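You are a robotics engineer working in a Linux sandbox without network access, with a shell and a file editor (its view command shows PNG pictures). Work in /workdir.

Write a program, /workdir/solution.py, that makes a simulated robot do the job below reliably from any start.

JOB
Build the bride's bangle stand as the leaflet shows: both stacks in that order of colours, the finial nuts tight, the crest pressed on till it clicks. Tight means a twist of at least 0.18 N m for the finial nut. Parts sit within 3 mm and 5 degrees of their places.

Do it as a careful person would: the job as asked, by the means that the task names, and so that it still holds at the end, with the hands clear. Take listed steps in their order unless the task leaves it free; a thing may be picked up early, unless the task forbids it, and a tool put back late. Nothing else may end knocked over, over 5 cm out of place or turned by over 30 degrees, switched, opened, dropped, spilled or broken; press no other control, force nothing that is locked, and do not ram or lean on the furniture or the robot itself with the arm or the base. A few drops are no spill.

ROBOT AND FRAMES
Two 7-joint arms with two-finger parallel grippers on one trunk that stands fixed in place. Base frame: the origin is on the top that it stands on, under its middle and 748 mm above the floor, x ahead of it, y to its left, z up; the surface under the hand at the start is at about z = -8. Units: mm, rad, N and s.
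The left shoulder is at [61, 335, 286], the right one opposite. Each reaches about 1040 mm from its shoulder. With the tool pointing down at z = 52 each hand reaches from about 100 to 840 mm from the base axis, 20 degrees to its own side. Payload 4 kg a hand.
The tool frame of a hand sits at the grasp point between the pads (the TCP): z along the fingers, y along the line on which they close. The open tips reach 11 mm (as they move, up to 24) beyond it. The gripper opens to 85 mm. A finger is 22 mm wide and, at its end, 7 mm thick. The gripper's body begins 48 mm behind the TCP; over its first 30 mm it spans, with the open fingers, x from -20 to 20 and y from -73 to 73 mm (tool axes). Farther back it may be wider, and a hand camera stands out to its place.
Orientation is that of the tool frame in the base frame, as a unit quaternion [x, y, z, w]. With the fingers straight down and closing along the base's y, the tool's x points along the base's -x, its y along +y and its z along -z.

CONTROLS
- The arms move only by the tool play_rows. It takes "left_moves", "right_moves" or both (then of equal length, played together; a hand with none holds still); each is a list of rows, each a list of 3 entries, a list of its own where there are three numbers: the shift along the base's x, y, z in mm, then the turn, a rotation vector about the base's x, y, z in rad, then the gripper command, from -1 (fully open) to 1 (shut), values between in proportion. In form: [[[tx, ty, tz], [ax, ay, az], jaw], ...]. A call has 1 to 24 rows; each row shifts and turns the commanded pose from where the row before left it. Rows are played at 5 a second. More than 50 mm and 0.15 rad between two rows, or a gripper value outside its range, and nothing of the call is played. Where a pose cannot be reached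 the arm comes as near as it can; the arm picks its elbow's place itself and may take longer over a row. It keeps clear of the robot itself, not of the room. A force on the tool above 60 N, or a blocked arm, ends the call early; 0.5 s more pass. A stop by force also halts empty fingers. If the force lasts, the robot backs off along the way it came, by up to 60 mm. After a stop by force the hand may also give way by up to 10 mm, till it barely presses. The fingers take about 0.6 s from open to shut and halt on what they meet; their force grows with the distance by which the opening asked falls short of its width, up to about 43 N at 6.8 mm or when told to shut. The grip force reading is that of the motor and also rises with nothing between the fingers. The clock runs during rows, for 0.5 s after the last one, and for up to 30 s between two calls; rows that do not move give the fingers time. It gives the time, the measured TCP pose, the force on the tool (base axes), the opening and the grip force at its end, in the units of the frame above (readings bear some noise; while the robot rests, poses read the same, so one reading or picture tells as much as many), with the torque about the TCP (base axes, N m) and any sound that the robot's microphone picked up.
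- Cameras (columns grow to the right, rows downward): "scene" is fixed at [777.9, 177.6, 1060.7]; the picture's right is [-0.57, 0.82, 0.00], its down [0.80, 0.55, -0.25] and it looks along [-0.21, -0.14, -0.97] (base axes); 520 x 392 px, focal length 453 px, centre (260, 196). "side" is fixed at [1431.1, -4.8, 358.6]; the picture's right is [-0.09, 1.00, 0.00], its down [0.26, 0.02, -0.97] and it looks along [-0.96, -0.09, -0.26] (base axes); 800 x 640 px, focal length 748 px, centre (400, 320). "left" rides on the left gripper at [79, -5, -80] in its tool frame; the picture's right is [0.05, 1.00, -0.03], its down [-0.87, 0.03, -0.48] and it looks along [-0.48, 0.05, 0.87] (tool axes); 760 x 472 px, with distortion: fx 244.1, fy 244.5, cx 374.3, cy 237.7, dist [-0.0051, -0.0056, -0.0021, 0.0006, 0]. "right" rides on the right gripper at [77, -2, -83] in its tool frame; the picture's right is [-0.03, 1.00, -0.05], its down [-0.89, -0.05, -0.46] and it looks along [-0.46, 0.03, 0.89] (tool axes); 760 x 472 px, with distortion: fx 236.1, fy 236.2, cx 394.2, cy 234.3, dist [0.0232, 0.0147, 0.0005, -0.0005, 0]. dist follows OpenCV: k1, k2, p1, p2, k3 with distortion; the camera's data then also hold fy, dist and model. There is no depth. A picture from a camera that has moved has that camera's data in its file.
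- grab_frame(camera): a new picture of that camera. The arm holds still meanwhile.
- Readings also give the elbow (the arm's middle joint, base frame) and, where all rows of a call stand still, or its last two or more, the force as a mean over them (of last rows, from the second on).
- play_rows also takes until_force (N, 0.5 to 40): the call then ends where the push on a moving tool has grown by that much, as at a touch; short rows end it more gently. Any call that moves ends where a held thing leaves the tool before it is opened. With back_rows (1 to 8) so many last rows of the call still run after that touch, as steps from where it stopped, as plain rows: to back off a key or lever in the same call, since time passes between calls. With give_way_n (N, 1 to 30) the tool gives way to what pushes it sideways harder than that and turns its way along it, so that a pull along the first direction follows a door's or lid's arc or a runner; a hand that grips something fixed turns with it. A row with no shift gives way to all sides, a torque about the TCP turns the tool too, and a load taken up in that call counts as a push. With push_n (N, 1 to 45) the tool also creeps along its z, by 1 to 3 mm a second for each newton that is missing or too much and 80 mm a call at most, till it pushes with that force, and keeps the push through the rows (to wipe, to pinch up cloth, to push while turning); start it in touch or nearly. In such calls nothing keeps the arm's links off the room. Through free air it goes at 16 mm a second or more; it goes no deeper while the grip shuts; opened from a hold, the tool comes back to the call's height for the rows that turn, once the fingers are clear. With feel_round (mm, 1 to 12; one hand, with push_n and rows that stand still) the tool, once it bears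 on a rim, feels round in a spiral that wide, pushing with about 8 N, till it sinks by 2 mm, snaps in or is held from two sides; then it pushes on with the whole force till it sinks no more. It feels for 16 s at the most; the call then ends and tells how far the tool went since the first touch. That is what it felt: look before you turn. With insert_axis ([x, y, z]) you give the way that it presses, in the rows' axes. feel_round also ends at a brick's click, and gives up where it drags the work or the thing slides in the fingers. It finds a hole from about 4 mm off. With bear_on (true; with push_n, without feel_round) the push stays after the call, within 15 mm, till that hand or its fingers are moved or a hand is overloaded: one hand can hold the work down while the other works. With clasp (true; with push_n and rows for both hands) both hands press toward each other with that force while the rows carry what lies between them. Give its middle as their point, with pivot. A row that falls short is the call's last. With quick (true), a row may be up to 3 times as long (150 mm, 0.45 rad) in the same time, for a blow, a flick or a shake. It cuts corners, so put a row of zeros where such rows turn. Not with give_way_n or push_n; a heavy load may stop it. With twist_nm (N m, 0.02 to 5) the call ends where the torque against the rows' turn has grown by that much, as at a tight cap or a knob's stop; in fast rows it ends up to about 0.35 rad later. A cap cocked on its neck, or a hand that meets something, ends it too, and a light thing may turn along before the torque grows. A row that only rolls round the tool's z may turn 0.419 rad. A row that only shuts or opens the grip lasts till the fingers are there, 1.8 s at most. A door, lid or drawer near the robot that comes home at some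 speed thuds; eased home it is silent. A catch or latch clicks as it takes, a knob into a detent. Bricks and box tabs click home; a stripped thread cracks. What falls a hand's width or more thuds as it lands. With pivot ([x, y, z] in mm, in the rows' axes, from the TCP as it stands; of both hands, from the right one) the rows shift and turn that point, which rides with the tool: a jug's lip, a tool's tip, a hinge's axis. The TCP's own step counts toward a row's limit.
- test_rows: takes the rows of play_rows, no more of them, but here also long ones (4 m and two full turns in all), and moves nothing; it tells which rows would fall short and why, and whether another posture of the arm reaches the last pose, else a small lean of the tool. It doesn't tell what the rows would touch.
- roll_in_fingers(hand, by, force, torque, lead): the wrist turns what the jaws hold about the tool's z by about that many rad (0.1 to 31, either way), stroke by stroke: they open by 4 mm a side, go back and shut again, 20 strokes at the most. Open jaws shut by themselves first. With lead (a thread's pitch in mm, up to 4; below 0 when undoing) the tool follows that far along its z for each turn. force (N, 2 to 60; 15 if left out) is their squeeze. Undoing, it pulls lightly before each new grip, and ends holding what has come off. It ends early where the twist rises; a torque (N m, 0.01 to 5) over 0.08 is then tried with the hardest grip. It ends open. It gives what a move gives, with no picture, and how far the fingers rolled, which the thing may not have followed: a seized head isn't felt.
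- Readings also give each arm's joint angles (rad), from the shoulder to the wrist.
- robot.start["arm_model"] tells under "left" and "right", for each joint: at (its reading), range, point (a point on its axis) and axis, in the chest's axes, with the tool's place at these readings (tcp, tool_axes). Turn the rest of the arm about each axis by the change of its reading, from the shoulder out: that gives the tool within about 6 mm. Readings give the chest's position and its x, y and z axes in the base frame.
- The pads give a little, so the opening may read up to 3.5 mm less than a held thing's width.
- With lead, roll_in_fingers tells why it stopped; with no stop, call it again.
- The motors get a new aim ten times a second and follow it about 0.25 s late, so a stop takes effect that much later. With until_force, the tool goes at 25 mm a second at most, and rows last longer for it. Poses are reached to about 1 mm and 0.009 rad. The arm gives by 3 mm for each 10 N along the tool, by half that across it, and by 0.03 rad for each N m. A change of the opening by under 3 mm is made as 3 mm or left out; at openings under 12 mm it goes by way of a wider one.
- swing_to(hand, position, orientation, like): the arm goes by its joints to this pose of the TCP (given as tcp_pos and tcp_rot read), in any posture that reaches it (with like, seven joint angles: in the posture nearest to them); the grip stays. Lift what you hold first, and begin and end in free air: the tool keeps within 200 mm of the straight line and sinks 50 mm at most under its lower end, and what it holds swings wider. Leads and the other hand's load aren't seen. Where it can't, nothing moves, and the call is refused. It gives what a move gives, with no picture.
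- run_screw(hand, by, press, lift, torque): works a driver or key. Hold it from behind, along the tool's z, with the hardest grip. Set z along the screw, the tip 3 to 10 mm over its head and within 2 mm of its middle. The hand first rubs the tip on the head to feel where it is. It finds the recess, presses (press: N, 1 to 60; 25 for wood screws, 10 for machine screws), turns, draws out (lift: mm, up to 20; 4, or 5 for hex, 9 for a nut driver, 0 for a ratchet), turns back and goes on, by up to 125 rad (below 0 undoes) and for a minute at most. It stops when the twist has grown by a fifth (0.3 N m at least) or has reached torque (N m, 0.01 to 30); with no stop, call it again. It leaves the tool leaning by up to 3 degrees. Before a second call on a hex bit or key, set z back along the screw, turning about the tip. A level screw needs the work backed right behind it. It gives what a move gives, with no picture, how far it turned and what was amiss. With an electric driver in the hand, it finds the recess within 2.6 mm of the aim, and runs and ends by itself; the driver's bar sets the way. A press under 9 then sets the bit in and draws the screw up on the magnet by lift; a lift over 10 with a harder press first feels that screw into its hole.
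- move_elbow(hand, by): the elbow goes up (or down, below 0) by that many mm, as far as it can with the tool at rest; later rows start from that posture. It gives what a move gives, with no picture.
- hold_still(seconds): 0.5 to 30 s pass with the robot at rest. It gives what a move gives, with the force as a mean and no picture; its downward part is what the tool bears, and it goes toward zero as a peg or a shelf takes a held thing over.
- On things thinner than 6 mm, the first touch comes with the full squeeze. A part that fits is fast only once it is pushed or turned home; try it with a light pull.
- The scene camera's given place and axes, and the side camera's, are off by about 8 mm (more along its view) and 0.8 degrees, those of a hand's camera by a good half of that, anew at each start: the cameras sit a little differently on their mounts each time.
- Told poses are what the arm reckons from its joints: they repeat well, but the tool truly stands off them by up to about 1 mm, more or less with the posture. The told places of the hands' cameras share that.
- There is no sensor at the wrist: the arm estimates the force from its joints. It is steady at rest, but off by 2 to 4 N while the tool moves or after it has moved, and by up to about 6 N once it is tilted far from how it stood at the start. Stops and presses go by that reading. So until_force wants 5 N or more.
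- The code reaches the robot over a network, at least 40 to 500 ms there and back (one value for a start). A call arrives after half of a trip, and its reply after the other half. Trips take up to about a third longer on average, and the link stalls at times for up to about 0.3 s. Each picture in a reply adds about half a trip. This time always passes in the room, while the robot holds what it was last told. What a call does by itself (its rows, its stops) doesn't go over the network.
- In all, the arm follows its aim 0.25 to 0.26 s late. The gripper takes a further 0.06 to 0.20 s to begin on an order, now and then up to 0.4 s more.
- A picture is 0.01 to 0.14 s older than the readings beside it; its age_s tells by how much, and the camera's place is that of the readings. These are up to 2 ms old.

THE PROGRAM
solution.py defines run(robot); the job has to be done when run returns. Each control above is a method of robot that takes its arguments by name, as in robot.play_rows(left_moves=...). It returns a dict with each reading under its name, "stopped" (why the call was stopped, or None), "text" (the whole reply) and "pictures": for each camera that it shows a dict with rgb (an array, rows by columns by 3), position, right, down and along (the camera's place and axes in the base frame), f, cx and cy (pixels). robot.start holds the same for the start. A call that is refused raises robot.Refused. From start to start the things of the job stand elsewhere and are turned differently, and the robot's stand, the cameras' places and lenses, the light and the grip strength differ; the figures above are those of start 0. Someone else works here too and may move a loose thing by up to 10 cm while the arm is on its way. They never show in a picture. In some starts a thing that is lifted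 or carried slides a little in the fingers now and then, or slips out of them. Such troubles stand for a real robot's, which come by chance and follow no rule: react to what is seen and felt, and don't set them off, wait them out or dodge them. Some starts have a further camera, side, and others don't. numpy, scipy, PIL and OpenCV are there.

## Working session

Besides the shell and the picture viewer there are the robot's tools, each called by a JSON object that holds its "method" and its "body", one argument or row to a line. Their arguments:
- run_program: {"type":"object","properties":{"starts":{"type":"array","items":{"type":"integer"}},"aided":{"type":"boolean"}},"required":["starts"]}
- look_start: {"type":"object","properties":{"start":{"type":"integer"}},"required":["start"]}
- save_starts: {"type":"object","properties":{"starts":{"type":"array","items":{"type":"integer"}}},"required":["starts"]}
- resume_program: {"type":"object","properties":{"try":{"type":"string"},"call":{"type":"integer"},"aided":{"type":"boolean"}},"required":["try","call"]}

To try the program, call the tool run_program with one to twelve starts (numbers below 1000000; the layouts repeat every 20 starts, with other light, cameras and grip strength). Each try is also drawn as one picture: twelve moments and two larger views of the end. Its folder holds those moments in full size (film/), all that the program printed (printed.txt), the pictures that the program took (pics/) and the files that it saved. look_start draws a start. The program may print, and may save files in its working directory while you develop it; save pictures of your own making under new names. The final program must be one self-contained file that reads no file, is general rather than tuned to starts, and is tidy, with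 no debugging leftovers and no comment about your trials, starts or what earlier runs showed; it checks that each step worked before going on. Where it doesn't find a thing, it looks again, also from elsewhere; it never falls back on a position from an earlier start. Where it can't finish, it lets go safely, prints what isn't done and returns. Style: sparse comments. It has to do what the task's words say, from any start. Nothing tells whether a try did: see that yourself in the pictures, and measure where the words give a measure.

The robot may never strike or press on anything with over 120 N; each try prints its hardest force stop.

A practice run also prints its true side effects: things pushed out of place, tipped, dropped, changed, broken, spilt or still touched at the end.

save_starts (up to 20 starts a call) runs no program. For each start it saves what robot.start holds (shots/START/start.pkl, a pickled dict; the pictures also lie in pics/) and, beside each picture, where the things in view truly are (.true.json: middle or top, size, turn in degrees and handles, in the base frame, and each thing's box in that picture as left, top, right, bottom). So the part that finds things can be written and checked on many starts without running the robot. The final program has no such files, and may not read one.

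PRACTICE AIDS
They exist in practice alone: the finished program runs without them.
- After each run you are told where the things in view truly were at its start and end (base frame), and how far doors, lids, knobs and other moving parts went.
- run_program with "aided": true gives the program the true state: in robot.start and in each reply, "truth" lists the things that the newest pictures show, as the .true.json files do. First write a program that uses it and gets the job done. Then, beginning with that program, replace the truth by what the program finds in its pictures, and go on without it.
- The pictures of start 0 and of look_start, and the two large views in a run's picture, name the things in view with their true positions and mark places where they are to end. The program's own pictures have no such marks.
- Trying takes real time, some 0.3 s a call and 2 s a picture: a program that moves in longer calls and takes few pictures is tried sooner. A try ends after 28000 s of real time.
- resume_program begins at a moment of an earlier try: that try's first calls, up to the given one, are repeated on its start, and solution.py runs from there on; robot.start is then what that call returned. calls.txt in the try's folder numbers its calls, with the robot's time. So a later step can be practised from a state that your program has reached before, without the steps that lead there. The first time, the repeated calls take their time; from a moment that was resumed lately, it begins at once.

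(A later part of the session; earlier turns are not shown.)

```bash
cd /workdir && cat src/h_cell.py src/i_grasp.py src/d_zparts.py
```

```text
# ---------------------------------------------------------------- both arms and what they see

OVERHEAD = 330.0
SURVEY = [(450, 130, 0, 0), (620, 170, 25, -20), (530, 380, 70, 22), (420, 320, 105, -22), (360, 450, 150, -12),
          (360, 170, 190, -12), (450, 230, 235, 0), (580, 40, 225, 22)]


class Cell:
    """The robot and its picture of the table."""

    def __init__(self, robot):
        self.robot, self.state = robot, dict(robot.start)
        self.arms = [Arm(self, name) for name in HANDS]
        self.scene = Scene([arm.chain.shoulder for arm in self.arms])
        self.active = None
        self.sounds = ""

    def call(self, control, **arguments):
        try:
            reply = getattr(self.robot, control)(**arguments)
        except self.robot.Refused as refusal:
            raise NoWay(f"{control} was refused: {refusal}") from None
        self.state.update(reply)
        self.sounds += " ".join(line for line in reply["text"].splitlines() if line.startswith("heard"))
        if reply["stopped"]: log("   STOP", control, reply["stopped"][:130]) #DEV
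        if "heard" in reply["text"]: log("   HEARD", reply.get("heard")) #DEV
        for arm in self.arms:
            if arm.load and arm.width < arm.opening + 2.5:
                lost, arm.load = arm.load, None
                lost.T = arm.T @ arm.hold
                self.scene.mislay(lost)
                raise Slipped(f"the {NAMES[lost.kind]} slipped out of the fingers")
        return reply

    def heard(self, *sounds):
        return any(sound in self.sounds for sound in sounds)

    def obstacles(self):
        things = [thing for thing in self.scene.things if all(thing is not arm.load for arm in self.arms)]
        return things if self.scene.base else things + [Thing("table", self.scene.table.body, pose(275 * EZ))]

    def park(self, arm):
        spots = [(x, arm.side * y, 390) for x, y in ((380, 540), (300, 620))]
        poses = np.array([pose(spot, R) for spot in spots for R in yaws(20, first=DOWN)])
        cost, q = arm.best_postures(poses[:, None], self.obstacles())
        arm.travel(poses[cost.argmin()], q[cost.argmin()])

    def use(self, arm):
        """Gives the table to this arm."""
        if self.active is arm.other:
            self.park(arm.other)
        self.active = arm

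    def look_at(self, target, distance, eyes=(), arm=None, turns=None, **options):
        """One more view of the target, by the given arm or by the one that suits, if possible with these turns of its tool."""
        arms = [arm] if arm else sorted(self.arms, key=lambda arm: arm is not self.active)
        choices = []
        for rank, viewer in enumerate(arms):
            if not choices or choices[0][0] > 3.5:
                choices += [(cost + 1.5 * rank, T, q, viewer)
                            for cost, T, q in viewer.vantages(target, distance, eyes, turns=turns, **options)]
        for _, T, q, viewer in sorted(choices, key=lambda choice: choice[0])[:20:4]:
            with contextlib.suppress(NoWay):
                self.use(viewer)
                viewer.travel(T, q)
                return viewer.look()
            log("   no way to a vantage") #DEV
        if turns:
            return self.look_at(target, distance, eyes, arm, **options)
        raise NoWay("there is no place to look from")

    def look_aside(self, arm, tool, target):
        """A view that pairs well with the one from the tool pose."""
        eye = apply(tool, arm.eye)
        return self.look_at(target, norm(eye - target), [eye], arm, [tool[:3, :3]], spread=(0, 52))

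    def observe(self, target, distance, count, **options):
        views = []
        for _ in range(count):
            views.append(self.look_at(target, distance, [view.eye for view in views], **options))
        return views

    def overview(self, arm):
        """Views of the arm's half of the table from high up."""
        self.use(arm)
        views = []
        for x, y, yaw, tilt in SURVEY:
            with contextlib.suppress(NoWay):
                arm.travel(pose((x, arm.side * y, OVERHEAD), turn(EZ, arm.side * yaw) @ turn(EY, tilt) @ DOWN))
                views.append(arm.look())
        return views

    def survey(self):
        """Finds the cameras' places and everything on the table. Returns the views."""
        scene, views, points = self.scene, {}, []
        for arm in self.arms:
            arm.line(pose((*arm.T[:2, 3], OVERHEAD), arm.T[:3, :3]))
        self.active = self.arms[1]
        for arm in self.arms:
            views[arm] = self.overview(arm)
            arm.mount, seen = calibrate(views[arm], arm.mount)
            log("mount", arm.name, *calibrate.info[:3]) #DEV
            points.append(seen)
        high = sum(views.values(), [])
        scene.find_leaflet(high, np.vstack(points))
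        felt = scene.felt_spots(high)
        for arm in self.arms:
            arm.cast = colour_cast(views[arm], felt)
            for view in views[arm]:
                view.cast = arm.cast
        scene.scan(high, ["roll"])
        scene.base = scene.locate_base(high)
        scene.things.append(scene.base)
        scene.measure_base(scene.views_of(scene.base, high, 8))
        scene.find_trays(Plan(high, scene.level + TRAY_HEIGHT, *AREA, 2.0, scene.screens()))
        for arm in self.arms[::-1]:
            spots = [apply(tray.T, 0.5 * corner) for tray in scene.of("tray") if (tray.p - scene.base.p)[1] * arm.side > 0
                     for corner in tray.body.solids[0].rims[0]]
            for spot in spots + [scene.base.p + 20 * EZ]:
                view = self.look_at(spot, 235, spread=(0, 20))
                views[self.active].append(view)
            self.use(self.arms[0])
        for arm in self.arms:
            arm.mount = calibrate(views[arm], arm.mount)[0]
            log("mount", arm.name, *calibrate.info[:3]) #DEV
        views = sum(views.values(), [])
        scene.measure_base(scene.views_of(scene.base, views, 8))
        scene.scan(views, WANTED)
        scene.bar_rests = (scene.of("bar") + [scene.base])[0].p.copy()
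        return views

    def read_leaflet(self, views):
        """The bangles' colours from the bottom up."""
        order = []
        for place in self.scene.icon_places():
            fresh = []
            while not (colour := self.scene.read_icon(place, views + fresh)):
                if len(fresh) == 3:
                    raise Trouble("the leaflet cannot be read")
                fresh.append(self.look_at(place, 220, [view.eye for view in fresh], toward=self.scene.leaflet.axis))
            order.append(colour)
            views = views + fresh
        return order

    def track_base(self, views, arm):
        """Brings the base's place up to date, looking from farther off if it has been moved."""
        scene = self.scene
        if not scene.follow_base(views):
            middle = scene.base.p
            views = self.observe(middle + 20 * EZ, 300, 3, arm=arm, turns=[arm.T[:3, :3]], spread=(0, 45))
            if not scene.follow_base(views, scene.locate_base(views, middle[:2] - 260, middle[:2] + 260)):
                raise Trouble("the stand's base is not in sight")

    def seek_missing(self):
        """Looks round the places where things went missing."""
        scene = self.scene
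        while scene.missing:
            lost = scene.missing.pop()
            if len(scene.of(family(lost.kind))) < WANTED[family(lost.kind)]:
                middle = np.append(lost.middle[:2], scene.level + 10)
                left = scene.recover([lost], self.observe(middle, 240, 4), middle, 260)
                log("   sought", lost.kind, middle, "not found" if left else "found") #DEV

    def seek(self, kind):
        """Searches the whole table for a loose thing of the kind."""
        scene, views = self.scene, []
        for step in (lambda: [self.look_at(spot, 230, spread=(0, 20)) for spot in scene.patrol()],
                     lambda: [view for arm in self.arms for view in self.overview(arm)]):
            if not scene.loose(kind):
                log("   wide search", kind) #DEV
                views += step()
                scene.scan(views, [family(kind)])
        if not scene.loose(kind):
            raise Trouble(f"no loose {NAMES[kind]} is in sight")


# ---------------------------------------------------------------- choosing grasps

FINGER_HALF = 11.0
OTHER_END = pose(R=turn(EY, 180))


def pinch(point, closing, up, tilt, depth, width):
    """Tool pose whose pads close on the point, leaning by tilt from up, their lowest corner that deep below it."""
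    t = np.radians(tilt)
    aside = np.sign(tilt) * FINGER_HALF * (max(0.0, 1 - abs(tilt) / 45) - np.cos(t))
    tip = pose((aside, 0, FINGER_HALF * abs(np.sin(t)) - depth), turn(EY, tilt) @ DOWN)
    return frame(point, up, np.cross(closing, up)) @ tip @ pose(-tip_reach(max(width - 2, 0)) * EZ)


def rest_frames(thing):
    """The frames of the thing that look alike and are worth trying as its own."""
    if thing.kind == "crest":
        return [thing.T if thing.T[2, 1] > 0 else thing.T @ HALF_TURN]
    if thing.kind == "bar":
        return [thing.T if thing.axis[2] > 0 else thing.T @ OTHER_END]
    z = thing.axis * (-1 if thing.kind != "nut" and thing.axis[2] < 0 else 1)
    T = frame(thing.p, z, np.cross(EZ, z) if abs(z[2]) < 0.95 else EX)
    return [T, T @ OTHER_END] if thing.kind != "nut" and z[2] < 0.5 else [T]


def grasps(thing, T, s):
    """The width to grip and the ways to do it, as (cost, tool pose), for the thing in frame T at size s."""
    x, y, z = T[:3, :3].T
    upright = z[2] > 0.8
    around = circle(36) @ turn(EZ, 5) @ T[:3, :3].T

    def ways(width, points, closings, up, tilts, depths):
        return s * width, [(cost + far + abs(tilt) / 40, pinch(apply(T, s * np.array(point)), closing, up, tilt, s * depth, s * width))
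                           for (point, far), closing, tilt, (depth, cost) in itertools.product(points, closings, tilts, depths)]

    if thing.kind in COLOURS:
        low = RING_HEIGHT[thing.kind] / 2
        if upright:
            return ways(2 * RING_RADIUS, [((0, 0, 0), 0)], around, z, (0, -14, 14, -28, 28), [(low - 1.8, 0), (low - 6.5, 2)])
        return ways(2 * RING_RADIUS, [((0, 0, 0), 0)], (x, -x), y, (-60, -45, 45, 60), [(8, 0)])
    if thing.kind == "roll":
        end = [((0, 0, ROLL_LENGTH / 2 - 21), 0)]
        if upright:
            return ways(2 * ROLL_RADIUS, end, around[::3], z, span(45, 15), [(14, 0)])
        return ways(2 * ROLL_RADIUS, end + [((0, 0, 13), 0.5), ((0, 0, 0), 1)], (x, -x), y, span(90, 10), [(16, 0), (11, 1.5)])
    if thing.kind == "bar":
        points = [((along, 0, 0), abs(along) / 8) for along in (0, -10, 10)]
        return ways(2 * BAR_HALF[1], points, (y, -y), z, span(30, 10), [(BAR_HALF[2] - 1, 0)])
    if thing.kind == "nut":
        belly = [((0, 0, NUT_BELLY), 0)]
        if upright:
            return ways(2 * NUT_RADIUS, belly, around, z, (0,), [(9, 0), (4, 2)])
        return ways(2 * NUT_RADIUS, belly, (x, -x), y, span(70, 10), [(10.8, 0), (8, 1), (5, 2.5), (3, 5)])
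    widest = [((0, 0, LEAF_WIDEST), 0)]
    if upright:
        return ways(2 * LEAF_HALF[1], widest, (y, -y), z, (0,), [(LEAF_WIDEST - COLLAR_HEIGHT - 2, 0)])
    return ways(2 * LEAF_HALF[0], widest, (x, -x), y, span(70, 10), [(d, 0.5 * (8 - d)) for d in np.arange(8, 1, -0.75)])


@dataclass
class Seat:
    """Where a part is to go: a pose on an anchor, entered from that height.

    The part may be turned about the vertical by multiples of pitch (0: freely), and may slide the last stretch by itself.
    """
    anchor: Thing
    local: np.ndarray
    entry: float
    pitch: float = 0.0
    slide: float = 0.0
    wound_up: bool = False

    @property
    def T(self):
        return self.anchor.T @ self.local

    def poses(self):
        return np.array([swung(self.T, R, self.T[:3, 3]) for R in yaws(self.pitch or 15)])

    def nearest(self, now):
        """The seated pose of a part that is turned most like it is now."""
        if self.pitch:
            return min(self.poses(), key=lambda T: gap(T, now)[1])
        return pose(self.T[:3, 3], turn_onto(now[:3, :3] @ self.T[2, :3], EZ) @ now[:3, :3])

    def tool(self, hold, like):
        return self.nearest(like @ hold) @ inv(hold)


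@dataclass
class Move:
    """A way to take a part to its seat."""
    cost: float
    arm: Arm
    thing: Thing
    seat: Seat
    width: float
    opening: float
    hold: np.ndarray
    take: np.ndarray
    take_posture: np.ndarray
    leave: np.ndarray
    leave_posture: np.ndarray


def lean_cost(tools):
    lean = angle(tools[:, :3, 2], -EZ)
    return np.where(lean > 72, np.inf, (lean / 50) ** 2)


def lowest_release(tools, spheres, things, seat):
    """How far above each tool pose the hand has to stop, and the room it has from there up."""
    rises = np.append(np.arange(0, seat.slide + 1, 3), np.arange(seat.slide + 12, seat.entry + 12, 12))
    room = np.minimum.accumulate(room_above(tools, spheres, things, rises)[:, ::-1], 1)[:, ::-1]
    first = np.argmax(room > np.minimum(room[:, rises <= seat.slide].max(1) - 0.3, 3)[:, None], 1) if seat.slide else np.zeros(len(room), int)
    return rises[first], room[np.arange(len(room)), first]


def landings(arm, seat, hold, width, things):
    """Costs, tool poses and postures with which a part so held can be seated."""
    tools = seat.poses() @ inv(hold)
    cost = lean_cost(tools)
    if np.isinf(cost).all():
        return cost, tools, np.zeros((len(tools), 7))
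    spheres = np.vstack([hand_spheres(width + 10), hand_spheres(width)])
    early, room = lowest_release(tools, spheres, things, seat)
    aside = room_above(tools, spheres, [t for t in things if norm((t.middle - seat.T[:3, 3])[:2]) > 60 and t.kind not in GROUND],
                       (early.min(), early.min() + 25, early.min() + 50)).min(1)
    cost += np.where((early > seat.slide) | (room < 0.2), np.inf, (early / 45) ** 3) + (12 - aside) / 6
    strain, q = arm.best_postures(np.stack([shifted(tools, (seat.entry + 15) * EZ), tools], 1), things, 0.02)
    return cost + strain + seat.wound_up * abs(q[:, 6] - 1.2), tools, q


def plan_move(cell, thing, seat, views=(), shunned=()):
    """The best way to take the thing to the seat, or None. Shunned are tool poses that failed."""
    scene, best = cell.scene, None
    others = [other for other in scene.things if other is not thing]
    near = [other for other in others if other.distance(thing.middle[None], 0)[0] < 400]
    ground, solid = ([other for other in near if (other.kind in GROUND) == which] for which in (True, False))
    for T in rest_frames(thing):
        width, ways = grasps(thing, T, scene.size)
        cost, tools = map(np.array, zip(*ways))
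        cost += lean_cost(tools)
        cost[room_above(tools, hand_spheres(max(width - 2, 0)), ground, [0])[:, 0] < 0.1] = np.inf
        for failed in shunned:
            cost += 3.0 * ((norm(tools[:, :3, 3] - failed[:3, 3]) < 20) & (abs(tools[:, :3, 1] @ failed[:3, 1]) > 0.9)
                           & (angle(tools[:, :3, 2], failed[:3, 2]) < 16))
        cost, tools = cost[np.isfinite(cost)], tools[np.isfinite(cost)]
        if not len(tools):
            continue
        crowding, slacks = [], np.array([15, 9, 5.0])
        for slack in slacks:
            spheres = hand_spheres(width + slack)
            room = room_above(tools, spheres, solid, (0, 8, 20, 40)).min(1)
            room = np.minimum(room, room_above(tools, spheres, ground, [0])[:, 0] * 30)
            room = np.minimum(room, room_above(tools, spheres, [thing], [0])[:, 0] * 8)
            crowding.append(np.where(room > 0.6, 5 / np.maximum(room + 0.6, 1), np.inf) + 12 / slack
                            + unseen_clutter(scene, tools, width + slack, views))
        cost, slack = cost + np.min(crowding, 0), slacks[np.argmin(crowding, 0)]
        keep = np.argsort(cost)[:min(150, np.isfinite(cost).sum())]
        cost, tools, slack = cost[keep], tools[keep], slack[keep]
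        for arm in cell.arms if len(keep) else ():
            strain, postures = arm.best_postures(np.stack([shifted(tools, 60 * EZ), tools], 1), others)
            stretch = max(norm(thing.p[:2] - arm.chain.shoulder[:2]) - 620, 0) / 130
            total, known = cost + strain + stretch + 0.6 * (arm is not cell.active), {}
            for k in np.argsort(total):
                if total[k] >= (best.cost - 0.5 if best else np.inf):
                    break
                hold = inv(tools[k]) @ T
                key = k if seat.pitch else tuple(np.round((seat.T @ inv(hold))[2] * [8, 8, 8, 0.3]))
                if key not in known:
                    known[key] = landings(arm, seat, hold, width, others)
                more, leaves, qs = known[key]
                more = more + 0.2 * norm((qs - postures[k]) * JOINT_EFFORT)
                j = more.argmin()
                if total[k] + more[j] < (best.cost if best else np.inf):
                    best = Move(total[k] + more[j], arm, thing, seat, width, width + slack[k], hold,
                                tools[k], postures[k], leaves[j], qs[j])
    if best: log("   plan", thing.kind, best.arm.name, "cost", best.cost, "slack", best.opening - best.width, "take", best.take[:3, 3], best.take[:3, 1], angle(best.take[:3, 2], -EZ), "leave", angle(best.leave[:3, 2], -EZ), "q", best.take_posture, best.leave_posture) #DEV
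    return best


def unseen_clutter(scene, tools, opening, views):
    """A cost for grasps whose finger tips would come down where the views show more than bare ground."""
    if not views or tools[:, 2, 3].min() > scene.level + 60:
        return 0.0
    tips = carried(tools, grid(span(9, 3), np.outer([-1, 1], opening / 2 + np.array([1, 4, 7])).ravel(), [tip_reach(opening)]))
    tips[..., 2] = scene.level + 6
    return 4 * scene.clutter(tips, views).mean(1)


# ---------------------------------------------------------------- the kit, at unit size (mm)

GROUND = ("table", "tray")
COLOURS = ("gold", "red", "white", "green")
NAMES = {"roll": "velvet roll", "bar": "cross bar", "nut": "finial nut", "crest": "crest",
         **{colour: f"{colour} bangle" for colour in COLOURS}}
RING_HEIGHT = {"gold": 16.8, "red": 13.8, "white": 13.2, "green": 13.2}
RING_RADIUS, ROLL_RADIUS, ROLL_LENGTH = 28.7, 23.6, 94.2
PLATE_TOP, POST_OFFSET, POST_TOP = 19.6, 50.5, 132.6
BAR_HALF = np.array([69.5, 13.1, 4.7])
BAR_TOP = PLATE_TOP + ROLL_LENGTH + 2 * BAR_HALF[2]
NUT_RADIUS, NUT_BELLY = 12.3, 14.0
PIN_LENGTH, COLLAR_RADIUS, COLLAR_HEIGHT, CREST_HEIGHT = 8.4, 8.3, 8.4, 47.5
LEAF_HALF, LEAF_WIDEST = np.array([17.0, 2.5]), 22.5
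HOLDER_HEIGHT = 9.4
TRAY_HALF, TRAY_HEIGHT = np.array([138.0, 120.0]), 8.0
LEAFLET_HALF, LEAFLET_SLOPE, LEAFLET_MIDDLE = np.array([210.0, 150.0]), 60.0, 135.0
LEAFLET_ICONS = [(28, 110), (109, 110), (190, 110), (-132, 22), (-52, 22), (28, 22)]


def rectangle(x, y, corner=0.0):
    a = np.linspace(0, np.pi / 2, 7 if corner else 1)
    quarter = np.column_stack([x - corner + corner * np.cos(a), y - corner + corner * np.sin(a)])
    return np.vstack([quarter, quarter[::-1] * [-1, 1], -quarter, quarter[::-1] * [1, -1]])


def rosette(centre, petals, root, widest, half_width, tip):
    petal = np.array([(root, 0, 0), (widest, -half_width, 0), (tip, 0, 0), (widest, half_width, 0)])
    return [petal @ turn(EZ, 360 * i / petals) + centre for i in range(petals)]


def make_kit(s):
    """The parts' bodies at size s."""
    def lathe(profile, steps, x=0.0):
        return Lathe(s * np.array(profile), (s * x, 0, 0), steps)

    def tube(inner, outer, height, bevel_r, bevel_z):
        h = height / 2
        return lathe([(inner, -h), (outer - bevel_r, -h), (outer, bevel_z - h), (outer, h - bevel_z),
                      (outer - bevel_r, h), (inner, h)], 48)

    def drawn(lines, normal=EZ):
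        return [drawn_line(s * line, normal) for line in lines]

    kit = {colour: Body(tube(25.1, RING_RADIUS, height, 0.8, 0.8)) for colour, height in RING_HEIGHT.items()}
    kit["roll"] = Body(tube(4.6, ROLL_RADIUS, ROLL_LENGTH, 5.0, 4.0))
    posts = (-POST_OFFSET, POST_OFFSET)
    post = [(0, PLATE_TOP), (3.65, PLATE_TOP), (3.65, POST_TOP - 1), (2.7, POST_TOP), (0, POST_TOP)]
    kit["base"] = Body(Prism(s * rectangle(102, 48.5, 39), s * 5, s * (PLATE_TOP - 1)),
                       *[lathe(post, 16, x) for x in posts],
                       lines=drawn([p for x in posts for p in rosette((x, 0, PLATE_TOP), 16, 10.5, 27.5, 5.2, 39)]))
    x, y, z = BAR_HALF
    holes = [circle(16) * r + (at, 0, z) for at, r in ((-POST_OFFSET, 4.5), (0, 3.6), (POST_OFFSET, 4.5))]
    flowers = [p for at in posts for p in rosette((at / 2, 0, z), 8, 2.4, 6.4, 2.2, 9.6)]
    inlay = [np.insert(rectangle(x - inset, y - inset, 7 - inset), 2, z, 1) for inset in (1.5, 2.9)]
    kit["bar"] = Body(Prism(s * rectangle(x, y), -s * z, s * z), lines=drawn(holes * 4 + flowers + inlay))
    kit["nut"] = Body(lathe([(0, 10), (3.6, 10), (3.6, 0), (10.4, 0), (10.4, 2.8), (8.5, 4.8), (NUT_RADIUS, 9),
                             (NUT_RADIUS, 18.8), (2.3, 29.5), (0, 34.3)], 24))
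    leaf = np.array([(6.5, COLLAR_HEIGHT), (LEAF_HALF[0], LEAF_WIDEST), (12.1, 36.3), (0, CREST_HEIGHT)])
    jewel = [line for side in (-1, 1) for line in
             drawn([circle(14)[:, [0, 2, 1]] * (3.5, 0, 6) + (0, 2.9 * side, 27.5)], side * EY)]
    kit["crest"] = Body(lathe([(0, -PIN_LENGTH), (1.6, -PIN_LENGTH), (2.9, 1.6 - PIN_LENGTH), (2.9, 0), (COLLAR_RADIUS, 0),
                               (COLLAR_RADIUS, COLLAR_HEIGHT), (0, COLLAR_HEIGHT)], 20),
                        Prism(s * np.vstack([leaf, leaf[-2::-1] * [-1, 1]]), -LEAF_HALF[1] * s, LEAF_HALF[1] * s, turn(EX, 90)),
                        lines=jewel)
    kit["holder"] = Body(lathe([(3.4, 0), (12.3, 0), (12.3, HOLDER_HEIGHT), (3.4, HOLDER_HEIGHT)], 24))
    return kit


def make_sheet(s):
    """The leaflet's sheet with the lines between its panels."""
    lines = [[(-201, y, 0), (201, y, 0)] for y in (119.5, 32.3, -55.5, -143.3)]
    lines += [[(x, 119.5, 0), (x, -55.5, 0)] for x in np.linspace(-201, 201, 6)]
    return Body(Prism(s * rectangle(*LEAFLET_HALF), -1.5, 0),
                lines=[np.concatenate(edge_pieces(*s * np.array(line), EZ, EZ, True)) for line in lines])


def make_easel(leaflet, table):
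    ground = frame(np.append(leaflet.p[:2], table), EZ, leaflet.T[:3, 0])
    strut = Prism([(-75, 0), (85, 0), (45, 200)], -175, 175, np.array([EY, EZ, EX]).T)
    return Thing("easel", Body(Box((-212, -80, 0), (212, 110, 6)), strut), ground, berth=2.0)


def make_fixtures(shoulders):
    """The camera mast and the arms' feet."""
    mast = Body(Lathe([(0, -20), (55, -20), (55, 10), (49, 10), (49, 90), (0, 90)]), Box((-45, -30, 75), (85, 30, 130)),
                Prism([(-35, 100), (22, 100), (-150, 900), (-215, 900)], -20, 20, turn(EX, 90)))
    foot = Body(Box((-62, -62, -20), (62, 62, 6)), Lathe([(0, 0), (48, 0), (48, 200), (58, 250), (58, 345), (0, 345)]))
    return [Thing("robot", mast, pose(), 6.0)] + [Thing("robot", foot, pose((*at[:2], 0)), 8.0) for at in shoulders]
```

```bash
cd /workdir && grep -h -m3 "fingers rolled" runs/010*/replies.txt | head -5; grep -h -B22 -A6 -m1 "fingers rolled" runs/010*/replies.txt | cut -c1-250 | head -40; cat fake.py | head -80
```

```text
fingers rolled: 14.835
fingers rolled: 12.566
fingers rolled: 5.323
# 321 roll_in_fingers {'hand': 'right', 'by': 20, 'force': 15, 'torque': 0.07, 'lead': 1.0} 
 t: 451.6
left_tcp_pos: [380.6, 539.5, 388.1]
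left_tcp_rot: [0.766, 0.643, -0.002, 0.001]
left_wrist_force: [0.2, -0.4, -0.6]
left_mean force: [0.14, -0.49, -0.63]
left_ft_torque: [0.24, -0.02, -0.09]
left_width: 66.7
left_grip_force: 0.0
left_joint angles: [-0.206, 0.169, 0.469, 1.426, -0.079, 1.567, -0.726]
left_elbow: [131.0, 350.8, 700.0]
right_tcp_pos: [449.2, -93.6, 146.9]
right_tcp_rot: [0.007, 1.0, 0.008, -0.004]
right_wrist_force: [-1.1, 0.6, -0.5]
right_mean force: [-1.19, 0.64, -0.16]
right_ft_torque: [-0.01, -0.06, -0.08]
right_width: 37.5
right_grip_force: 0.1
right_joint angles: [1.171, 0.698, 1.031, 1.747, -0.688, 1.101, -3.063]
right_elbow: [174.9, -80.0, 605.0]
chest position: [0.0, -0.0, 285.7]
chest axes: [[1.0, 0.0, 0.0], [0.0, 1.0, 0.0], [0.0, 0.0, 1.0]]
fingers rolled: 14.835
strokes: 6
# 322 grab_frame {'camera': 'right'} 
 
# 323 roll_in_fingers {'hand': 'right', 'by': 20, 'force': 15, 'torque': 0.07, 'lead': 1.0} 
 t: 519.1
left_tcp_pos: [380.7, 539.5, 388.1]
"""kinematic stand-in for checking planning code offline"""
from dev import *
from dev import _D
class Fake:
    class Refused(Exception): pass
    def __init__(s,n):
        s.start=start(n); s.s={k:v for k,v in s.start.items() if k!='pictures'}; s.s['stopped']=None; s.s['text']=''
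        chest=pose(s.start["chest position"], np.transpose(s.start["chest axes"]))
        s.ch={h:Chain(s.start['arm_model'][h],chest) for h in HANDS}
    def put(s,h,T,q):
        q=s.ch[h].settle(np.array([q]),T)[0]; s.s[h+'_joint angles']=q; s.s[h+'_tcp_pos']=T[:3,3]; s.s[h+'_tcp_rot']=Rotation.from_matrix(T[:3,:3]).as_quat()
    def play_rows(s,**k):
        for h in HANDS:
            for d,w,j in k.get(h+'_moves',[]):
                assert norm(np.array(d))<=50 and norm(np.array(w))<=.15,(d,w)
                s.put(h,pose(np.add(s.s[h+'_tcp_pos'],d),rotmat(w)@Rotation.from_quat(s.s[h+'_tcp_rot']).as_matrix()),s.s[h+'_joint angles']); s.s['t']+=.2; s.s[h+'_width']=42.5*(1-j)
        s.s['t']+=.8; return dict(s.s)
    def test_rows(s,**k): return {'text':'every row is in reach'}
    def swing_to(s,hand,position,orientation,like):
        s.s['t']+=1+abs(np.subtract(like,s.s[hand+'_joint angles'])).max()/.45; s.put(hand,pose(position,Rotation.from_quat(orientation).as_matrix()),like); return dict(s.s)
    def grab_frame(s,camera): return {'pictures':s.start['pictures'],'text':''}
```

{"method": "run_program", "body": {
  "starts": [42,43]
}}

```text
start 42: the program ran to its end; ended at 1186 s after 651 calls; force stops 0; side effects: bs finial1 is still touched; picture: runs/012_start42/film.png
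truly, at the start (base frame, mm): bangle stand base middle [499.0, -107.0, 59.0], turned 165.0 degrees; velvet roll middle [409.0, -415.0, 47.0], turned -150.0 degrees; bridal kada middle [523.0, -388.0, 8.0], turned 120.0 degrees; bridal bangle middle [541.0, -315.0, 7.0], turned -142.0 degrees; bridal bangle middle [700.0, 213.0, 6.0], turned 18.0 degrees; bridal bangle middle [632.0, -328.0, 6.0], turned 11.0 degrees; bridal bangle middle [574.0, 176.0, 7.0], turned -128.0 degrees; bridal kada middle [593.0, -400.0, 8.0], turned -110.0 degrees; velvet roll middle [371.0, 234.0, 39.0], turned 92.0 degrees; bridal kada middle [497.0, 109.0, 8.0], turned 20.0 degrees; bridal bangle middle [567.0, -491.0, 7.0], turned -28.0 degrees; bridal bangle middle [589.0, 251.0, 6.0], turned -147.0 degrees; bridal bangle middle [651.0, 134.0, 6.0], turned 65.0 degrees; bridal bangle middle [648.0, 21.0, 4.0], turned 160.0 degrees; bridal kada middle [497.0, -454.0, 8.0], turned 58.0 degrees; cross bar middle [506.0, 271.0, 12.0], turned -103.0 degrees
truly, at the end (base frame, mm): bangle stand base middle [498.0, -107.0, 59.0], turned 164.0 degrees; velvet roll middle [450.0, -92.0, 58.0], turned -105.0 degrees; bridal kada middle [547.0, -122.0, 20.0], turned 148.0 degrees; bridal bangle middle [548.0, -122.0, 35.0], turned -127.0 degrees; bridal bangle middle [451.0, -92.0, 49.0], turned -12.0 degrees; bridal bangle middle [449.0, -93.0, 62.0], turned 54.0 degrees; bridal bangle middle [448.0, -92.0, 75.0], turned 143.0 degrees; bridal kada middle [448.0, -93.0, 20.0], turned -107.0 degrees; velvet roll middle [546.0, -121.0, 58.0], turned -178.0 degrees; bridal kada middle [450.0, -92.0, 91.0], turned 19.0 degrees; bridal bangle middle [548.0, -119.0, 75.0], turned 31.0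 degrees; bridal bangle middle [547.0, -120.0, 49.0], turned -88.0 degrees; bridal bangle middle [546.0, -120.0, 62.0], turned 49.0 degrees; bridal bangle middle [448.0, -93.0, 35.0], turned 98.0 degrees; bridal kada middle [546.0, -121.0, 91.0], turned 118.0 degrees; cross bar middle [498.0, -107.0, 110.0], turned -16.0 degrees
180 Slipped: the gold bangle slipped out of the fingers
276 Trouble: the white bangle is not where it was
362 Trouble: the green bangle cannot be grasped
370 Trouble: the green bangle cannot be grasped
626 NoWay: no clear way for the right arm
648 NoWay: swing_to was refused: it found no way there; nothing moved
649 NoWay: no clear way for the right arm
650 NoWay: no clear way for the right arm
651 NoWay: no clear way for the right arm
651 NoWay: no clear way for the right arm
Stopped because no clear way for the right arm. Not done: finial nut 2, crest.

start 43: the program ran to its end; ended at 1382 s after 739 calls; force stops 0; side effects: none; picture: runs/012_start43/film.png
truly, at the start (base frame, mm): bangle stand base middle [412.0, 128.0, 58.0], turned -56.0 degrees; velvet roll middle [438.0, -251.0, 46.0], turned 75.0 degrees; bridal kada middle [531.0, -110.0, 7.0], turned 22.0 degrees; bridal bangle middle [624.0, -219.0, 6.0], turned 49.0 degrees; bridal bangle middle [639.0, -121.0, 5.0], turned -34.0 degrees; bridal bangle middle [475.0, 532.0, 6.0], turned -143.0 degrees; bridal bangle middle [539.0, -263.0, 3.0], turned -152.0 degrees; bridal kada middle [612.0, 12.0, 7.0], turned -77.0 degrees; velvet roll middle [410.0, 290.0, 47.0], turned 37.0 degrees; bridal kada middle [562.0, 561.0, 8.0], turned -179.0 degrees; bridal bangle middle [504.0, 359.0, 6.0], turned -64.0 degrees; bridal bangle middle [508.0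, -30.0, 5.0], turned -7.0 degrees; bridal bangle middle [589.0, 471.0, 6.0], turned -175.0 degrees; bridal bangle middle [631.0, 349.0, 6.0], turned -127.0 degrees; bridal kada middle [507.0, 443.0, 8.0], turned -111.0 degrees; cross bar middle [402.0, 466.0, 12.0], turned 114.0 degrees
truly, at the end (base frame, mm): bangle stand base middle [416.0, 130.0, 58.0], turned -62.0 degrees; velvet roll middle [392.0, 175.0, 58.0], turned -9.0 degrees; bridal kada middle [438.0, 85.0, 91.0], turned 32.0 degrees; bridal bangle middle [439.0, 84.0, 75.0], turned 73.0 degrees; bridal bangle middle [393.0, 175.0, 48.0], turned 70.0 degrees; bridal bangle middle [393.0, 176.0, 61.0], turned 140.0 degrees; bridal bangle middle [391.0, 175.0, 75.0], turned -95.0 degrees; bridal kada middle [391.0, 176.0, 19.0], turned 1.0 degrees; velvet roll middle [439.0, 84.0, 58.0], turned -24.0 degrees; bridal kada middle [391.0, 176.0, 91.0], turned 104.0 degrees; bridal bangle middle [439.0, 85.0, 34.0], turned -128.0 degrees; bridal bangle middle [439.0, 84.0, 48.0], turned -23.0 degrees; bridal bangle middle [441.0, 84.0, 61.0], turned 108.0 degrees; bridal bangle middle [391.0, 175.0, 34.0], turned -180.0 degrees; bridal kada middle [440.0, 84.0, 19.0], turned -142.0 degrees; cross bar middle [416.0, 129.0, 110.0], turned -63.0 degrees
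625 Slipped: the finial nut slipped out of the fingers
647 Trouble: the fingers did not close on the finial nut
658 Trouble: the fingers did not close on the finial nut
664 Trouble: there is no room to grasp the finial nut
720 Slipped: the finial nut slipped out of the fingers
736 Trouble: the finial nut is not where it was
Stopped because the finial nut is not where it was. Not done: finial nut 2, crest.
```

```bash
cd /workdir && grep -v "glide\|swing dq" runs/012_start42/log.txt | awk '/== cross bar/{f=1} f' | cut -c1-260
```

```text
[507 799s 821r] == cross bar
[507 799s 822r]    plan bar right cost 3.53 slack 15.0 take [505.32 267.47  34.49] [-0.97  0.22 -0.  ] 20.0 leave 20.0 q [ 0.86  1.02  0.    0.94 -0.21  0.88 -2.55] [ 0.34  0.76  0.    1.22 -0.2   1.45 -0.57]
[512 807s 827r]   seen bar [505.94 271.14  10.84] [-0.  0.  1.] q 0.69 foot 13.55 [0.29 0.17 4.37] 0.19 2
[512 807s 827r]    plan bar right cost 3.39 slack 15.0 take [505.02 267.22  33.56] [-0.97  0.23 -0.  ] 20.0 leave 20.0 q [ 1.02  1.05  0.4   0.94 -0.63  0.95 -2.35] [ 0.34  0.76 -0.    1.22 -0.2   1.45 -0.57]
[518 816s 832r]    lower [ 0.98 -0.72 -0.36] [-0.6  1.5  1.9] 40.9
[519 818s 833r]    grip bar 26.23 26.4 39.5 [ 0.78 -0.52  0.14] [-0.8  1.2  2. ]
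[524 825s 842r]    hold bar 0.57 [-0.15 -0.06  0.2 ] [-0.04 -0.56 -0.04] 0.56 [-0.36 -0.07  0.51] [-0.06 -0.79 -0.08] 
[526 826s 844r]    hold bar 0.56 [0.27 0.2  0.07] [-0.04 -0.14 -0.04] 0.56 [ 0.48  0.21 -0.1 ] [-0.03 -0.05 -0.04] 
[526 826s 845r]    base 0.4 [ 0.78  0.07 -0.01] 0.03
[529 832s 849r]    lower [-0.12 -0.37 -0.12] [0.9 1.  0.9] 26.4
[530 833s 851r]    lower [-0.4   0.2  -0.39] [1.1 1.6 0. ] 26.4
[534 837s 856r]    sits 0.57 [ 0.16 -0.54 -0.48] 0.75
[534 837s 856r]   seen bar [ 499.13 -105.91  110.21] [ 0.01 -0.    1.  ] q 0.57 foot 112.06 [0.3  0.28 4.58] 0.29 1
[534 837s 856r] == checkpoint 15
[534 837s 856r] == finial nut 1
[534 837s 856r]    plan nut right cost 1.98 slack 15.0 take [ 340.1  -447.57   24.04] [ 0.39 -0.89 -0.24] 22.19 leave 0.0 q [-0.36  0.61 -0.    1.93  0.05  0.99  0.77] [ 0.66  0.87 -0.    1.36  0.    0.9   0.56]
[534 837s 856r]    plan nut right cost 1.99 slack 15.0 take [ 340.1  -447.57   24.04] [ 0.39 -0.89 -0.24] 22.19 leave 0.0 q [-0.36  0.61 -0.    1.93  0.05  0.99  0.77] [0.81 0.81 0.   1.5  0.   0.82 0.67]
[534 837s 856r]    plan nut right cost 2.01 slack 15.0 take [ 340.1  -447.57   24.04] [ 0.39 -0.89 -0.24] 22.19 leave 0.0 q [-0.36  0.61 -0.    1.93  0.05  0.99  0.77] [ 0.48  1.06 -0.    0.94  0.    1.14  0.48]
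[534 837s 856r]    plan nut right cost 2.05 slack 15.0 take [ 340.1  -447.57   24.04] [ 0.39 -0.89 -0.24] 22.19 leave 0.0 q [-0.36  0.61 -0.    1.93  0.05  0.99  0.77] [ 0.7   1.06 -0.    0.9   0.    1.17  0.52]
[539 844s 861r]   seen nut [ 338.68 -444.84   12.87] [0.53 0.01 0.85] q 0.44 foot 0.42 [0.25 0.47 4.67] 0.73 2
[539 844s 861r]   seen nut [ 338.91 -445.04   12.57] [ 0.63 -0.03  0.78] q 0.46 foot 0.42 [0.25 0.47 4.67] 0.75 2
[539 844s 861r]   seen nut [ 339.11 -447.84   10.89] [ 0.48 -0.87  0.01] q 0.6 foot 6.35 [0.29 0.46 4.56] 0.64 2
[539 844s 861r]   seen nut [ 342.31 -446.92   13.12] [ 0.8  -0.59  0.13] q 0.39 foot 7.95 [0.25 0.43 4.64] 0.52 2
[539 844s 862r]   seen nut [ 337.53 -445.13   13.54] [ 0. -0.  1.] q 0.4 foot 3.78 [0.26 0.42 4.6 ] 0.49 2
[539 844s 862r]   seen nut [ 345.48 -441.62   22.52] [ 0. -0.  1.] q 0.23 foot 12.77 [0.23 0.24 4.66] 0.32 2
[539 844s 862r]    plan nut right cost 6.7 slack 15.0 take [ 345.04 -458.54   24.57] [0.87 0.48 0.  ] 59.7 leave 30.0 q [-1.12  1.2  -0.76  1.46  0.14  1.6   2.42] [ 0.42  1.11 -0.    0.97 -0.42  1.41 -0.8 ]
[545 853s 869r]   seen nut [ 339.03 -447.86   11.34] [ 0.45 -0.89  0.04] q 0.6 foot 6.69 [0.31 0.49 4.64] 0.75 2
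[545 853s 869r]    plan nut right cost 6.14 slack 15.0 take [ 344.32 -458.3    25.49] [0.89 0.45 0.  ] 57.48 leave 30.0 q [-1.15  1.17 -0.77  1.5   0.14  1.55  2.39] [ 0.42  1.11 -0.    0.97 -0.42  1.41 -0.8 ]
[547 858s 872r]    lower [-0.02  0.4  -0.59] [-1.4  2.8  3. ] 39.6
[548 859s 873r]    grip nut 24.63 24.4 32.5 [ 0.08  0.4  -0.49] [-1.4  2.8  3.3]
[553 869s 887r]    hold nut 0.53 [-0.21  0.1  -0.15] [ 0.06 -0.28 -0.04] 0.53 [-0.35  0.13  0.01] [ 0.04  2.14 -0.03] 
[555 874s 891r]    lower [0.76 0.69 2.55] [0.5 1.3 5.2] 24.4
[557 879s 895r]    plan nut right cost 1.5 slack 15.0 take [510.53  19.93  21.29] [-0.17 -0.98 -0.  ] 0.25 leave 0.0 q [ 0.66  0.83 -0.    1.34  0.    0.96 -0.84] [ 0.41  0.63 -0.    1.39  0.    1.11 -0.86]
[563 884s 899r]   seen nut [510.87  19.26   7.24] [ 0. -0.  1.] q 0.58 foot -2.51 [0.28 0.46 4.57] 0.64 2
[563 884s 899r]    plan nut right cost 1.45 slack 15.0 take [510.87  19.26  19.28] [-0.17 -0.98 -0.  ] 0.0 leave 0.0 q [ 0.9   0.88  0.45  1.34 -0.41  1.01 -0.54] [ 0.41  0.63  0.    1.39  0.    1.11 -0.6 ]
[566 890s 902r]    lower [-0.47  0.24  0.42] [-0.1  0.7  1.2] 39.6
[567 892s 904r]    grip nut 24.63 24.8 39.4 [-0.17  0.24  0.82] [-0.2  0.6  3.7]
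[572 898s 911r]    hold nut 0.51 [0.18 0.27 0.15] [-0.02 -0.64  0.  ] 0.49 [ 1.22  0.29 -0.97] [-0.02 -1.87 -0.  ] 
[574 900s 913r]    hold nut 0.33 [ 0.07 -0.15  0.05] [-0.07  0.2  -0.  ] 0.36 [ 2.8  -0.04  2.14] [  0.01 -16.15  -0.  ] 
[574 900s 913r]    base 0.42 [-0.27 -0.13 -0.02] 0.15
[580 908s 928r]    STOP play_rows stopped in row 8 (right hand): the force on the tool changed by as much as was asked; the commanded pose now lies on the row's lin
[580 908s 928r]    lower [-0.01 -0.32  3.19] [ 0.8  0.8 -0.4] 24.8
[584 913s 936r]    sits 0.46 [ 0.29 -0.06 -0.31] 0.29
[584 913s 936r]   seen nut [ 547.69 -119.18  137.04] [ 0. -0.  1.] q 0.46 foot 127.24 [0.27 0.43 4.62] 0.54 1
[590 921s 941r]    base 0.47 [-0.06  0.06  0.01] 0.02
[592 926s 944r]    lower [0.46 0.57 0.6 ] [-0.2 -0.3  0.3] 38.0
[597 998s 1280r]    rolled 17.1 [ 0.56 -1.03  0.8 ] [ 0.82  0.77  0.77  1.45 -0.57  1.16 -2.96]
[599 1062s 1592r]    rolled 29.67 [ 0.16 -1.03 -1.  ] [ 0.82  0.76  0.76  1.45 -0.56  1.15 -2.96]
[601 1101s 1732r]    STOP roll_in_fingers the twist at the wrist rose to the torque asked for
[601 1101s 1732r]    rolled 32.81 [ 0.46 -0.33 -0.8 ] [ 0.4   0.67 -0.01  1.45  0.01  1.02 -0.39]
[611 1116s 1752r]    twist 0.15 0.04 24.8 [ 0.16 -0.33  0.1 ]
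[612 1117s 1761r]    twist 0.02 0.04 24.8 [ 0.16  0.07 -0.1 ]
[613 1119s 1770r]    twist 0.13 0.04 24.8 [0.46 0.67 0.1 ]
[614 1121s 1781r]    twist 0.01 0.04 24.4 [ 0.76  0.97 -0.1 ]
[615 1122s 1791r]    twist 0.25 0.04 24.1 [ 0.76  0.87 -0.3 ]
[616 1124s 1802r]    twist 0.3 0.04 24.1 [ 0.66  0.57 -0.4 ]
[617 1126s 1812r]    twist 0.31 0.04 24.4 [ 0.46  0.17 -0.6 ]
[618 1127s 1823r]    twist 0.4 0.04 24.4 [ 0.06 -0.23 -0.7 ]
[623 1134s 1836r]    sits 0.39 [ 0.89 -1.   -0.38] 1.27
[623 1134s 1836r]   seen nut [ 548.23 -120.08  132.18] [ 0.02 -0.01  1.  ] q 0.39 foot 122.22 [0.29 0.44 4.62] 0.62 1
[623 1134s 1836r] == checkpoint 16
[623 1134s 1836r] == finial nut 2
[623 1134s 1836r]    plan nut right cost 8.21 slack 15.0 take [ 446.47 -304.44   24.45] [ 0.74 -0.67 -0.  ] 59.76 leave 30.0 q [-0.69  0.89  0.    2.44  1.42 -1.06  0.22] [ 0.94  0.81 -0.    1.71  0.92  0.63  1.17]
[623 1134s 1837r]    plan nut right cost 8.26 slack 15.0 take [ 446.47 -304.44   24.45] [ 0.74 -0.67 -0.  ] 59.76 leave 30.0 q [-0.69  0.89  0.    2.44  1.42 -1.06  0.22] [ 0.51  0.92 -0.    1.43 -0.59  1.04 -0.92]
[623 1134s 1837r]    plan nut right cost 8.19 slack 15.0 take [ 446.47 -304.44   24.45] [ 0.74 -0.67 -0.  ] 59.76 leave 30.0 q [-0.69  0.89  0.    2.44  1.42 -1.06  0.22] [0.7  0.89 0.   1.51 0.83 0.59 1.52]
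[623 1134s 1838r]    plan nut right cost 8.22 slack 15.0 take [ 446.47 -304.44   24.45] [ 0.74 -0.67 -0.  ] 59.76 leave 30.0 q [-0.69  0.89  0.    2.44  1.42 -1.06  0.22] [ 0.9   0.87 -0.    1.51  0.81  0.57  1.59]
[623 1134s 1838r]    no way to a vantage
[623 1134s 1838r]    no way to a vantage
[626 1140s 1842r]    TROUBLE ove)                    ~~~~~~~~~~~~^^^^^^^^^^^^^^^^^^   File "solution.py", line 2129, in inspect     arm.travel(hover, move.take_posture)     ~~~~~~~~~~^^^^^^^^^^^^^^^^^^^^^^^^^^   File "solution.py", line 1627, in travel     rai
[627 1143s 1844r]    plan nut right cost 11.21 slack 15.0 take [ 446.47 -304.44   24.45] [ 0.74 -0.67 -0.  ] 59.76 leave 30.0 q [-1.01  0.95 -0.43  2.44  1.36 -0.72  0.3 ] [ 0.94  0.81 -0.    1.71  0.92  0.63  1.17]
[627 1143s 1844r]    plan nut right cost 11.24 slack 15.0 take [ 446.47 -304.44   24.45] [ 0.74 -0.67 -0.  ] 59.76 leave 30.0 q [-1.01  0.95 -0.43  2.44  1.36 -0.72  0.3 ] [ 0.51  0.92 -0.    1.43 -0.59  1.04 -0.92]
[627 1143s 1845r]    plan nut right cost 11.18 slack 15.0 take [ 446.47 -304.44   24.45] [ 0.74 -0.67 -0.  ] 59.76 leave 30.0 q [-1.01  0.95 -0.43  2.44  1.36 -0.72  0.3 ] [0.7  0.89 0.   1.51 0.83 0.59 1.52]
[627 1143s 1845r]    plan nut right cost 11.21 slack 15.0 take [ 446.47 -304.44   24.45] [ 0.74 -0.67 -0.  ] 59.76 leave 30.0 q [-1.01  0.95 -0.43  2.44  1.36 -0.72  0.3 ] [ 0.9   0.87 -0.    1.51  0.81  0.57  1.59]
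[627 1143s 1845r]    REARRANGE nut
[635 1154s 1852r]   seen holder [ 416.88 -303.5     4.7 ] [0. 0. 1.] q 0.55 foot 7.41 [0.2  0.08 4.52] 0.37 3
[635 1154s 1852r]   seen nut [ 455.23 -296.59   12.3 ] [-0.68 -0.73  0.06] q 0.31 foot 7.33 [0.23 0.38 4.53] 0.38 3
[635 1154s 1852r]   seen nut [ 457.9  -298.19   11.62] [-0.66 -0.75 -0.  ] q 0.64 foot 6.83 [0.25 0.39 4.49] 0.4 3
[635 1154s 1853r]   seen nut [ 457.91 -298.19   11.6 ] [-0.66 -0.75 -0.  ] q 0.64 foot 6.82 [0.25 0.39 4.49] 0.41 3
[635 1154s 1853r]   seen nut [ 342.29 -288.98    0.68] [ 0.9  -0.39 -0.18] q 0.37 foot -3.39 [0.2  0.63 5.16] 0.5 3
[635 1154s 1853r]   seen nut [ 342.1  -294.94    1.5 ] [ 0.33 -0.94  0.07] q 0.32 foot -3.46 [0.24 0.48 5.  ] 0.38 3
[635 1154s 1853r]   seen nut [ 459.35 -295.92   13.64] [-0. -0.  1.] q 0.5 foot 3.89 [0.25 0.45 4.64] 0.63 3
[635 1154s 1853r]   seen nut [ 346.34 -291.98   13.35] [ 0. -0.  1.] q 0.36 foot 3.59 [0.21 0.6  5.06] 0.51 3
[635 1154s 1853r]   seen nut [ 344.71 -294.79   16.76] [-0. -0.  1.] q 0.31 foot 7.01 [0.19 0.65 5.28] 0.56 3
[635 1154s 1853r]    plan nut right cost 10.33 slack 15.0 take [ 449.72 -307.39   22.43] [ 0.75 -0.66  0.  ] 60.01 leave 30.0 q [-1.02  0.96 -0.42  2.41  1.4  -0.72  0.26] [ 0.93  0.81 -0.    1.71  0.92  0.62  1.18]
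[635 1154s 1854r]    plan nut right cost 10.36 slack 15.0 take [ 449.72 -307.39   22.43] [ 0.75 -0.66  0.  ] 60.01 leave 30.0 q [-1.02  0.96 -0.42  2.41  1.4  -0.72  0.26] [ 0.51  0.92 -0.    1.43 -0.6   1.03 -0.92]
[635 1154s 1854r]    plan nut right cost 10.29 slack 15.0 take [ 449.72 -307.39   22.43] [ 0.75 -0.66  0.  ] 60.01 leave 30.0 q [-1.02  0.96 -0.42  2.41  1.4  -0.72  0.26] [ 0.69  0.89 -0.    1.5   0.82  0.59  1.53]
[635 1154s 1855r]    plan nut right cost 10.33 slack 15.0 take [ 449.72 -307.39   22.43] [ 0.75 -0.66  0.  ] 60.01 leave 30.0 q [-1.02  0.96 -0.42  2.41  1.4  -0.72  0.26] [0.9  0.88 0.   1.5  0.81 0.57 1.6 ]
[642 1171s 1864r]   seen holder [ 416.55 -303.46    6.47] [0. 0. 1.] q 0.57 foot 9.18 [0.26 0.12 4.16] 0.02 2
[642 1171s 1864r]   seen nut [ 458.21 -298.55   11.69] [-0.66 -0.75  0.02] q 0.55 foot 6.83 [0.26 0.4  4.47] 0.43 2
[642 1171s 1865r]    plan nut right cost 10.24 slack 15.0 take [ 450.19 -307.61   22.73] [ 0.75 -0.66  0.  ] 58.92 leave 30.0 q [-1.01  0.94 -0.43  2.41  1.4  -0.7   0.24] [ 0.69  0.89 -0.    1.5   0.82  0.59  1.53]
[644 1176s 1867r]    lower [-0.19  0.41 -0.03] [-2.8 -1.4  3.9] 39.6
[645 1178s 1868r]    grip nut 24.63 24.1 31.9 [-0.19  0.21  0.07] [-3.  -1.5  3.9]
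[648 1181s 1873r]    TROUBLE rom_matrix(goal[:3, :3]).as_quat().tolist()), goal)                               ^^^^^^^^^^^^^^^^^^^^^^^^^^^^^^^^^^^^^^^^^^^^^^^^^^^^^^^^^^^^^^^^^^   File "solution.py", line 1740, in call     raise NoWay(f"{control} was refused: 
[649 1183s 1875r]    TROUBLE = self.bring(move)   File "solution.py", line 2185, in bring     arm.travel(shifted(hover, 14 * EZ), move.leave_posture)     ~~~~~~~~~~^^^^^^^^^^^^^^^^^^^^^^^^^^^^^^^^^^^^^^^^^^^^^   File "solution.py", line 1627, in travel     rai
[650 1184s 1877r]    TROUBLE = self.bring(move)   File "solution.py", line 2185, in bring     arm.travel(shifted(hover, 14 * EZ), move.leave_posture)     ~~~~~~~~~~^^^^^^^^^^^^^^^^^^^^^^^^^^^^^^^^^^^^^^^^^^^^^   File "solution.py", line 1627, in travel     rai
[651 1186s 1879r]    TROUBLE = self.bring(move)   File "solution.py", line 2185, in bring     arm.travel(shifted(hover, 14 * EZ), move.leave_posture)     ~~~~~~~~~~^^^^^^^^^^^^^^^^^^^^^^^^^^^^^^^^^^^^^^^^^^^^^   File "solution.py", line 1627, in travel     rai
[651 1186s 1879r]    TROUBLE = self.bring(move)   File "solution.py", line 2185, in bring     arm.travel(shifted(hover, 14 * EZ), move.leave_posture)     ~~~~~~~~~~^^^^^^^^^^^^^^^^^^^^^^^^^^^^^^^^^^^^^^^^^^^^^   File "solution.py", line 1627, in travel     rai
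[651 1186s 1879r] END 2 136.61 341472
```

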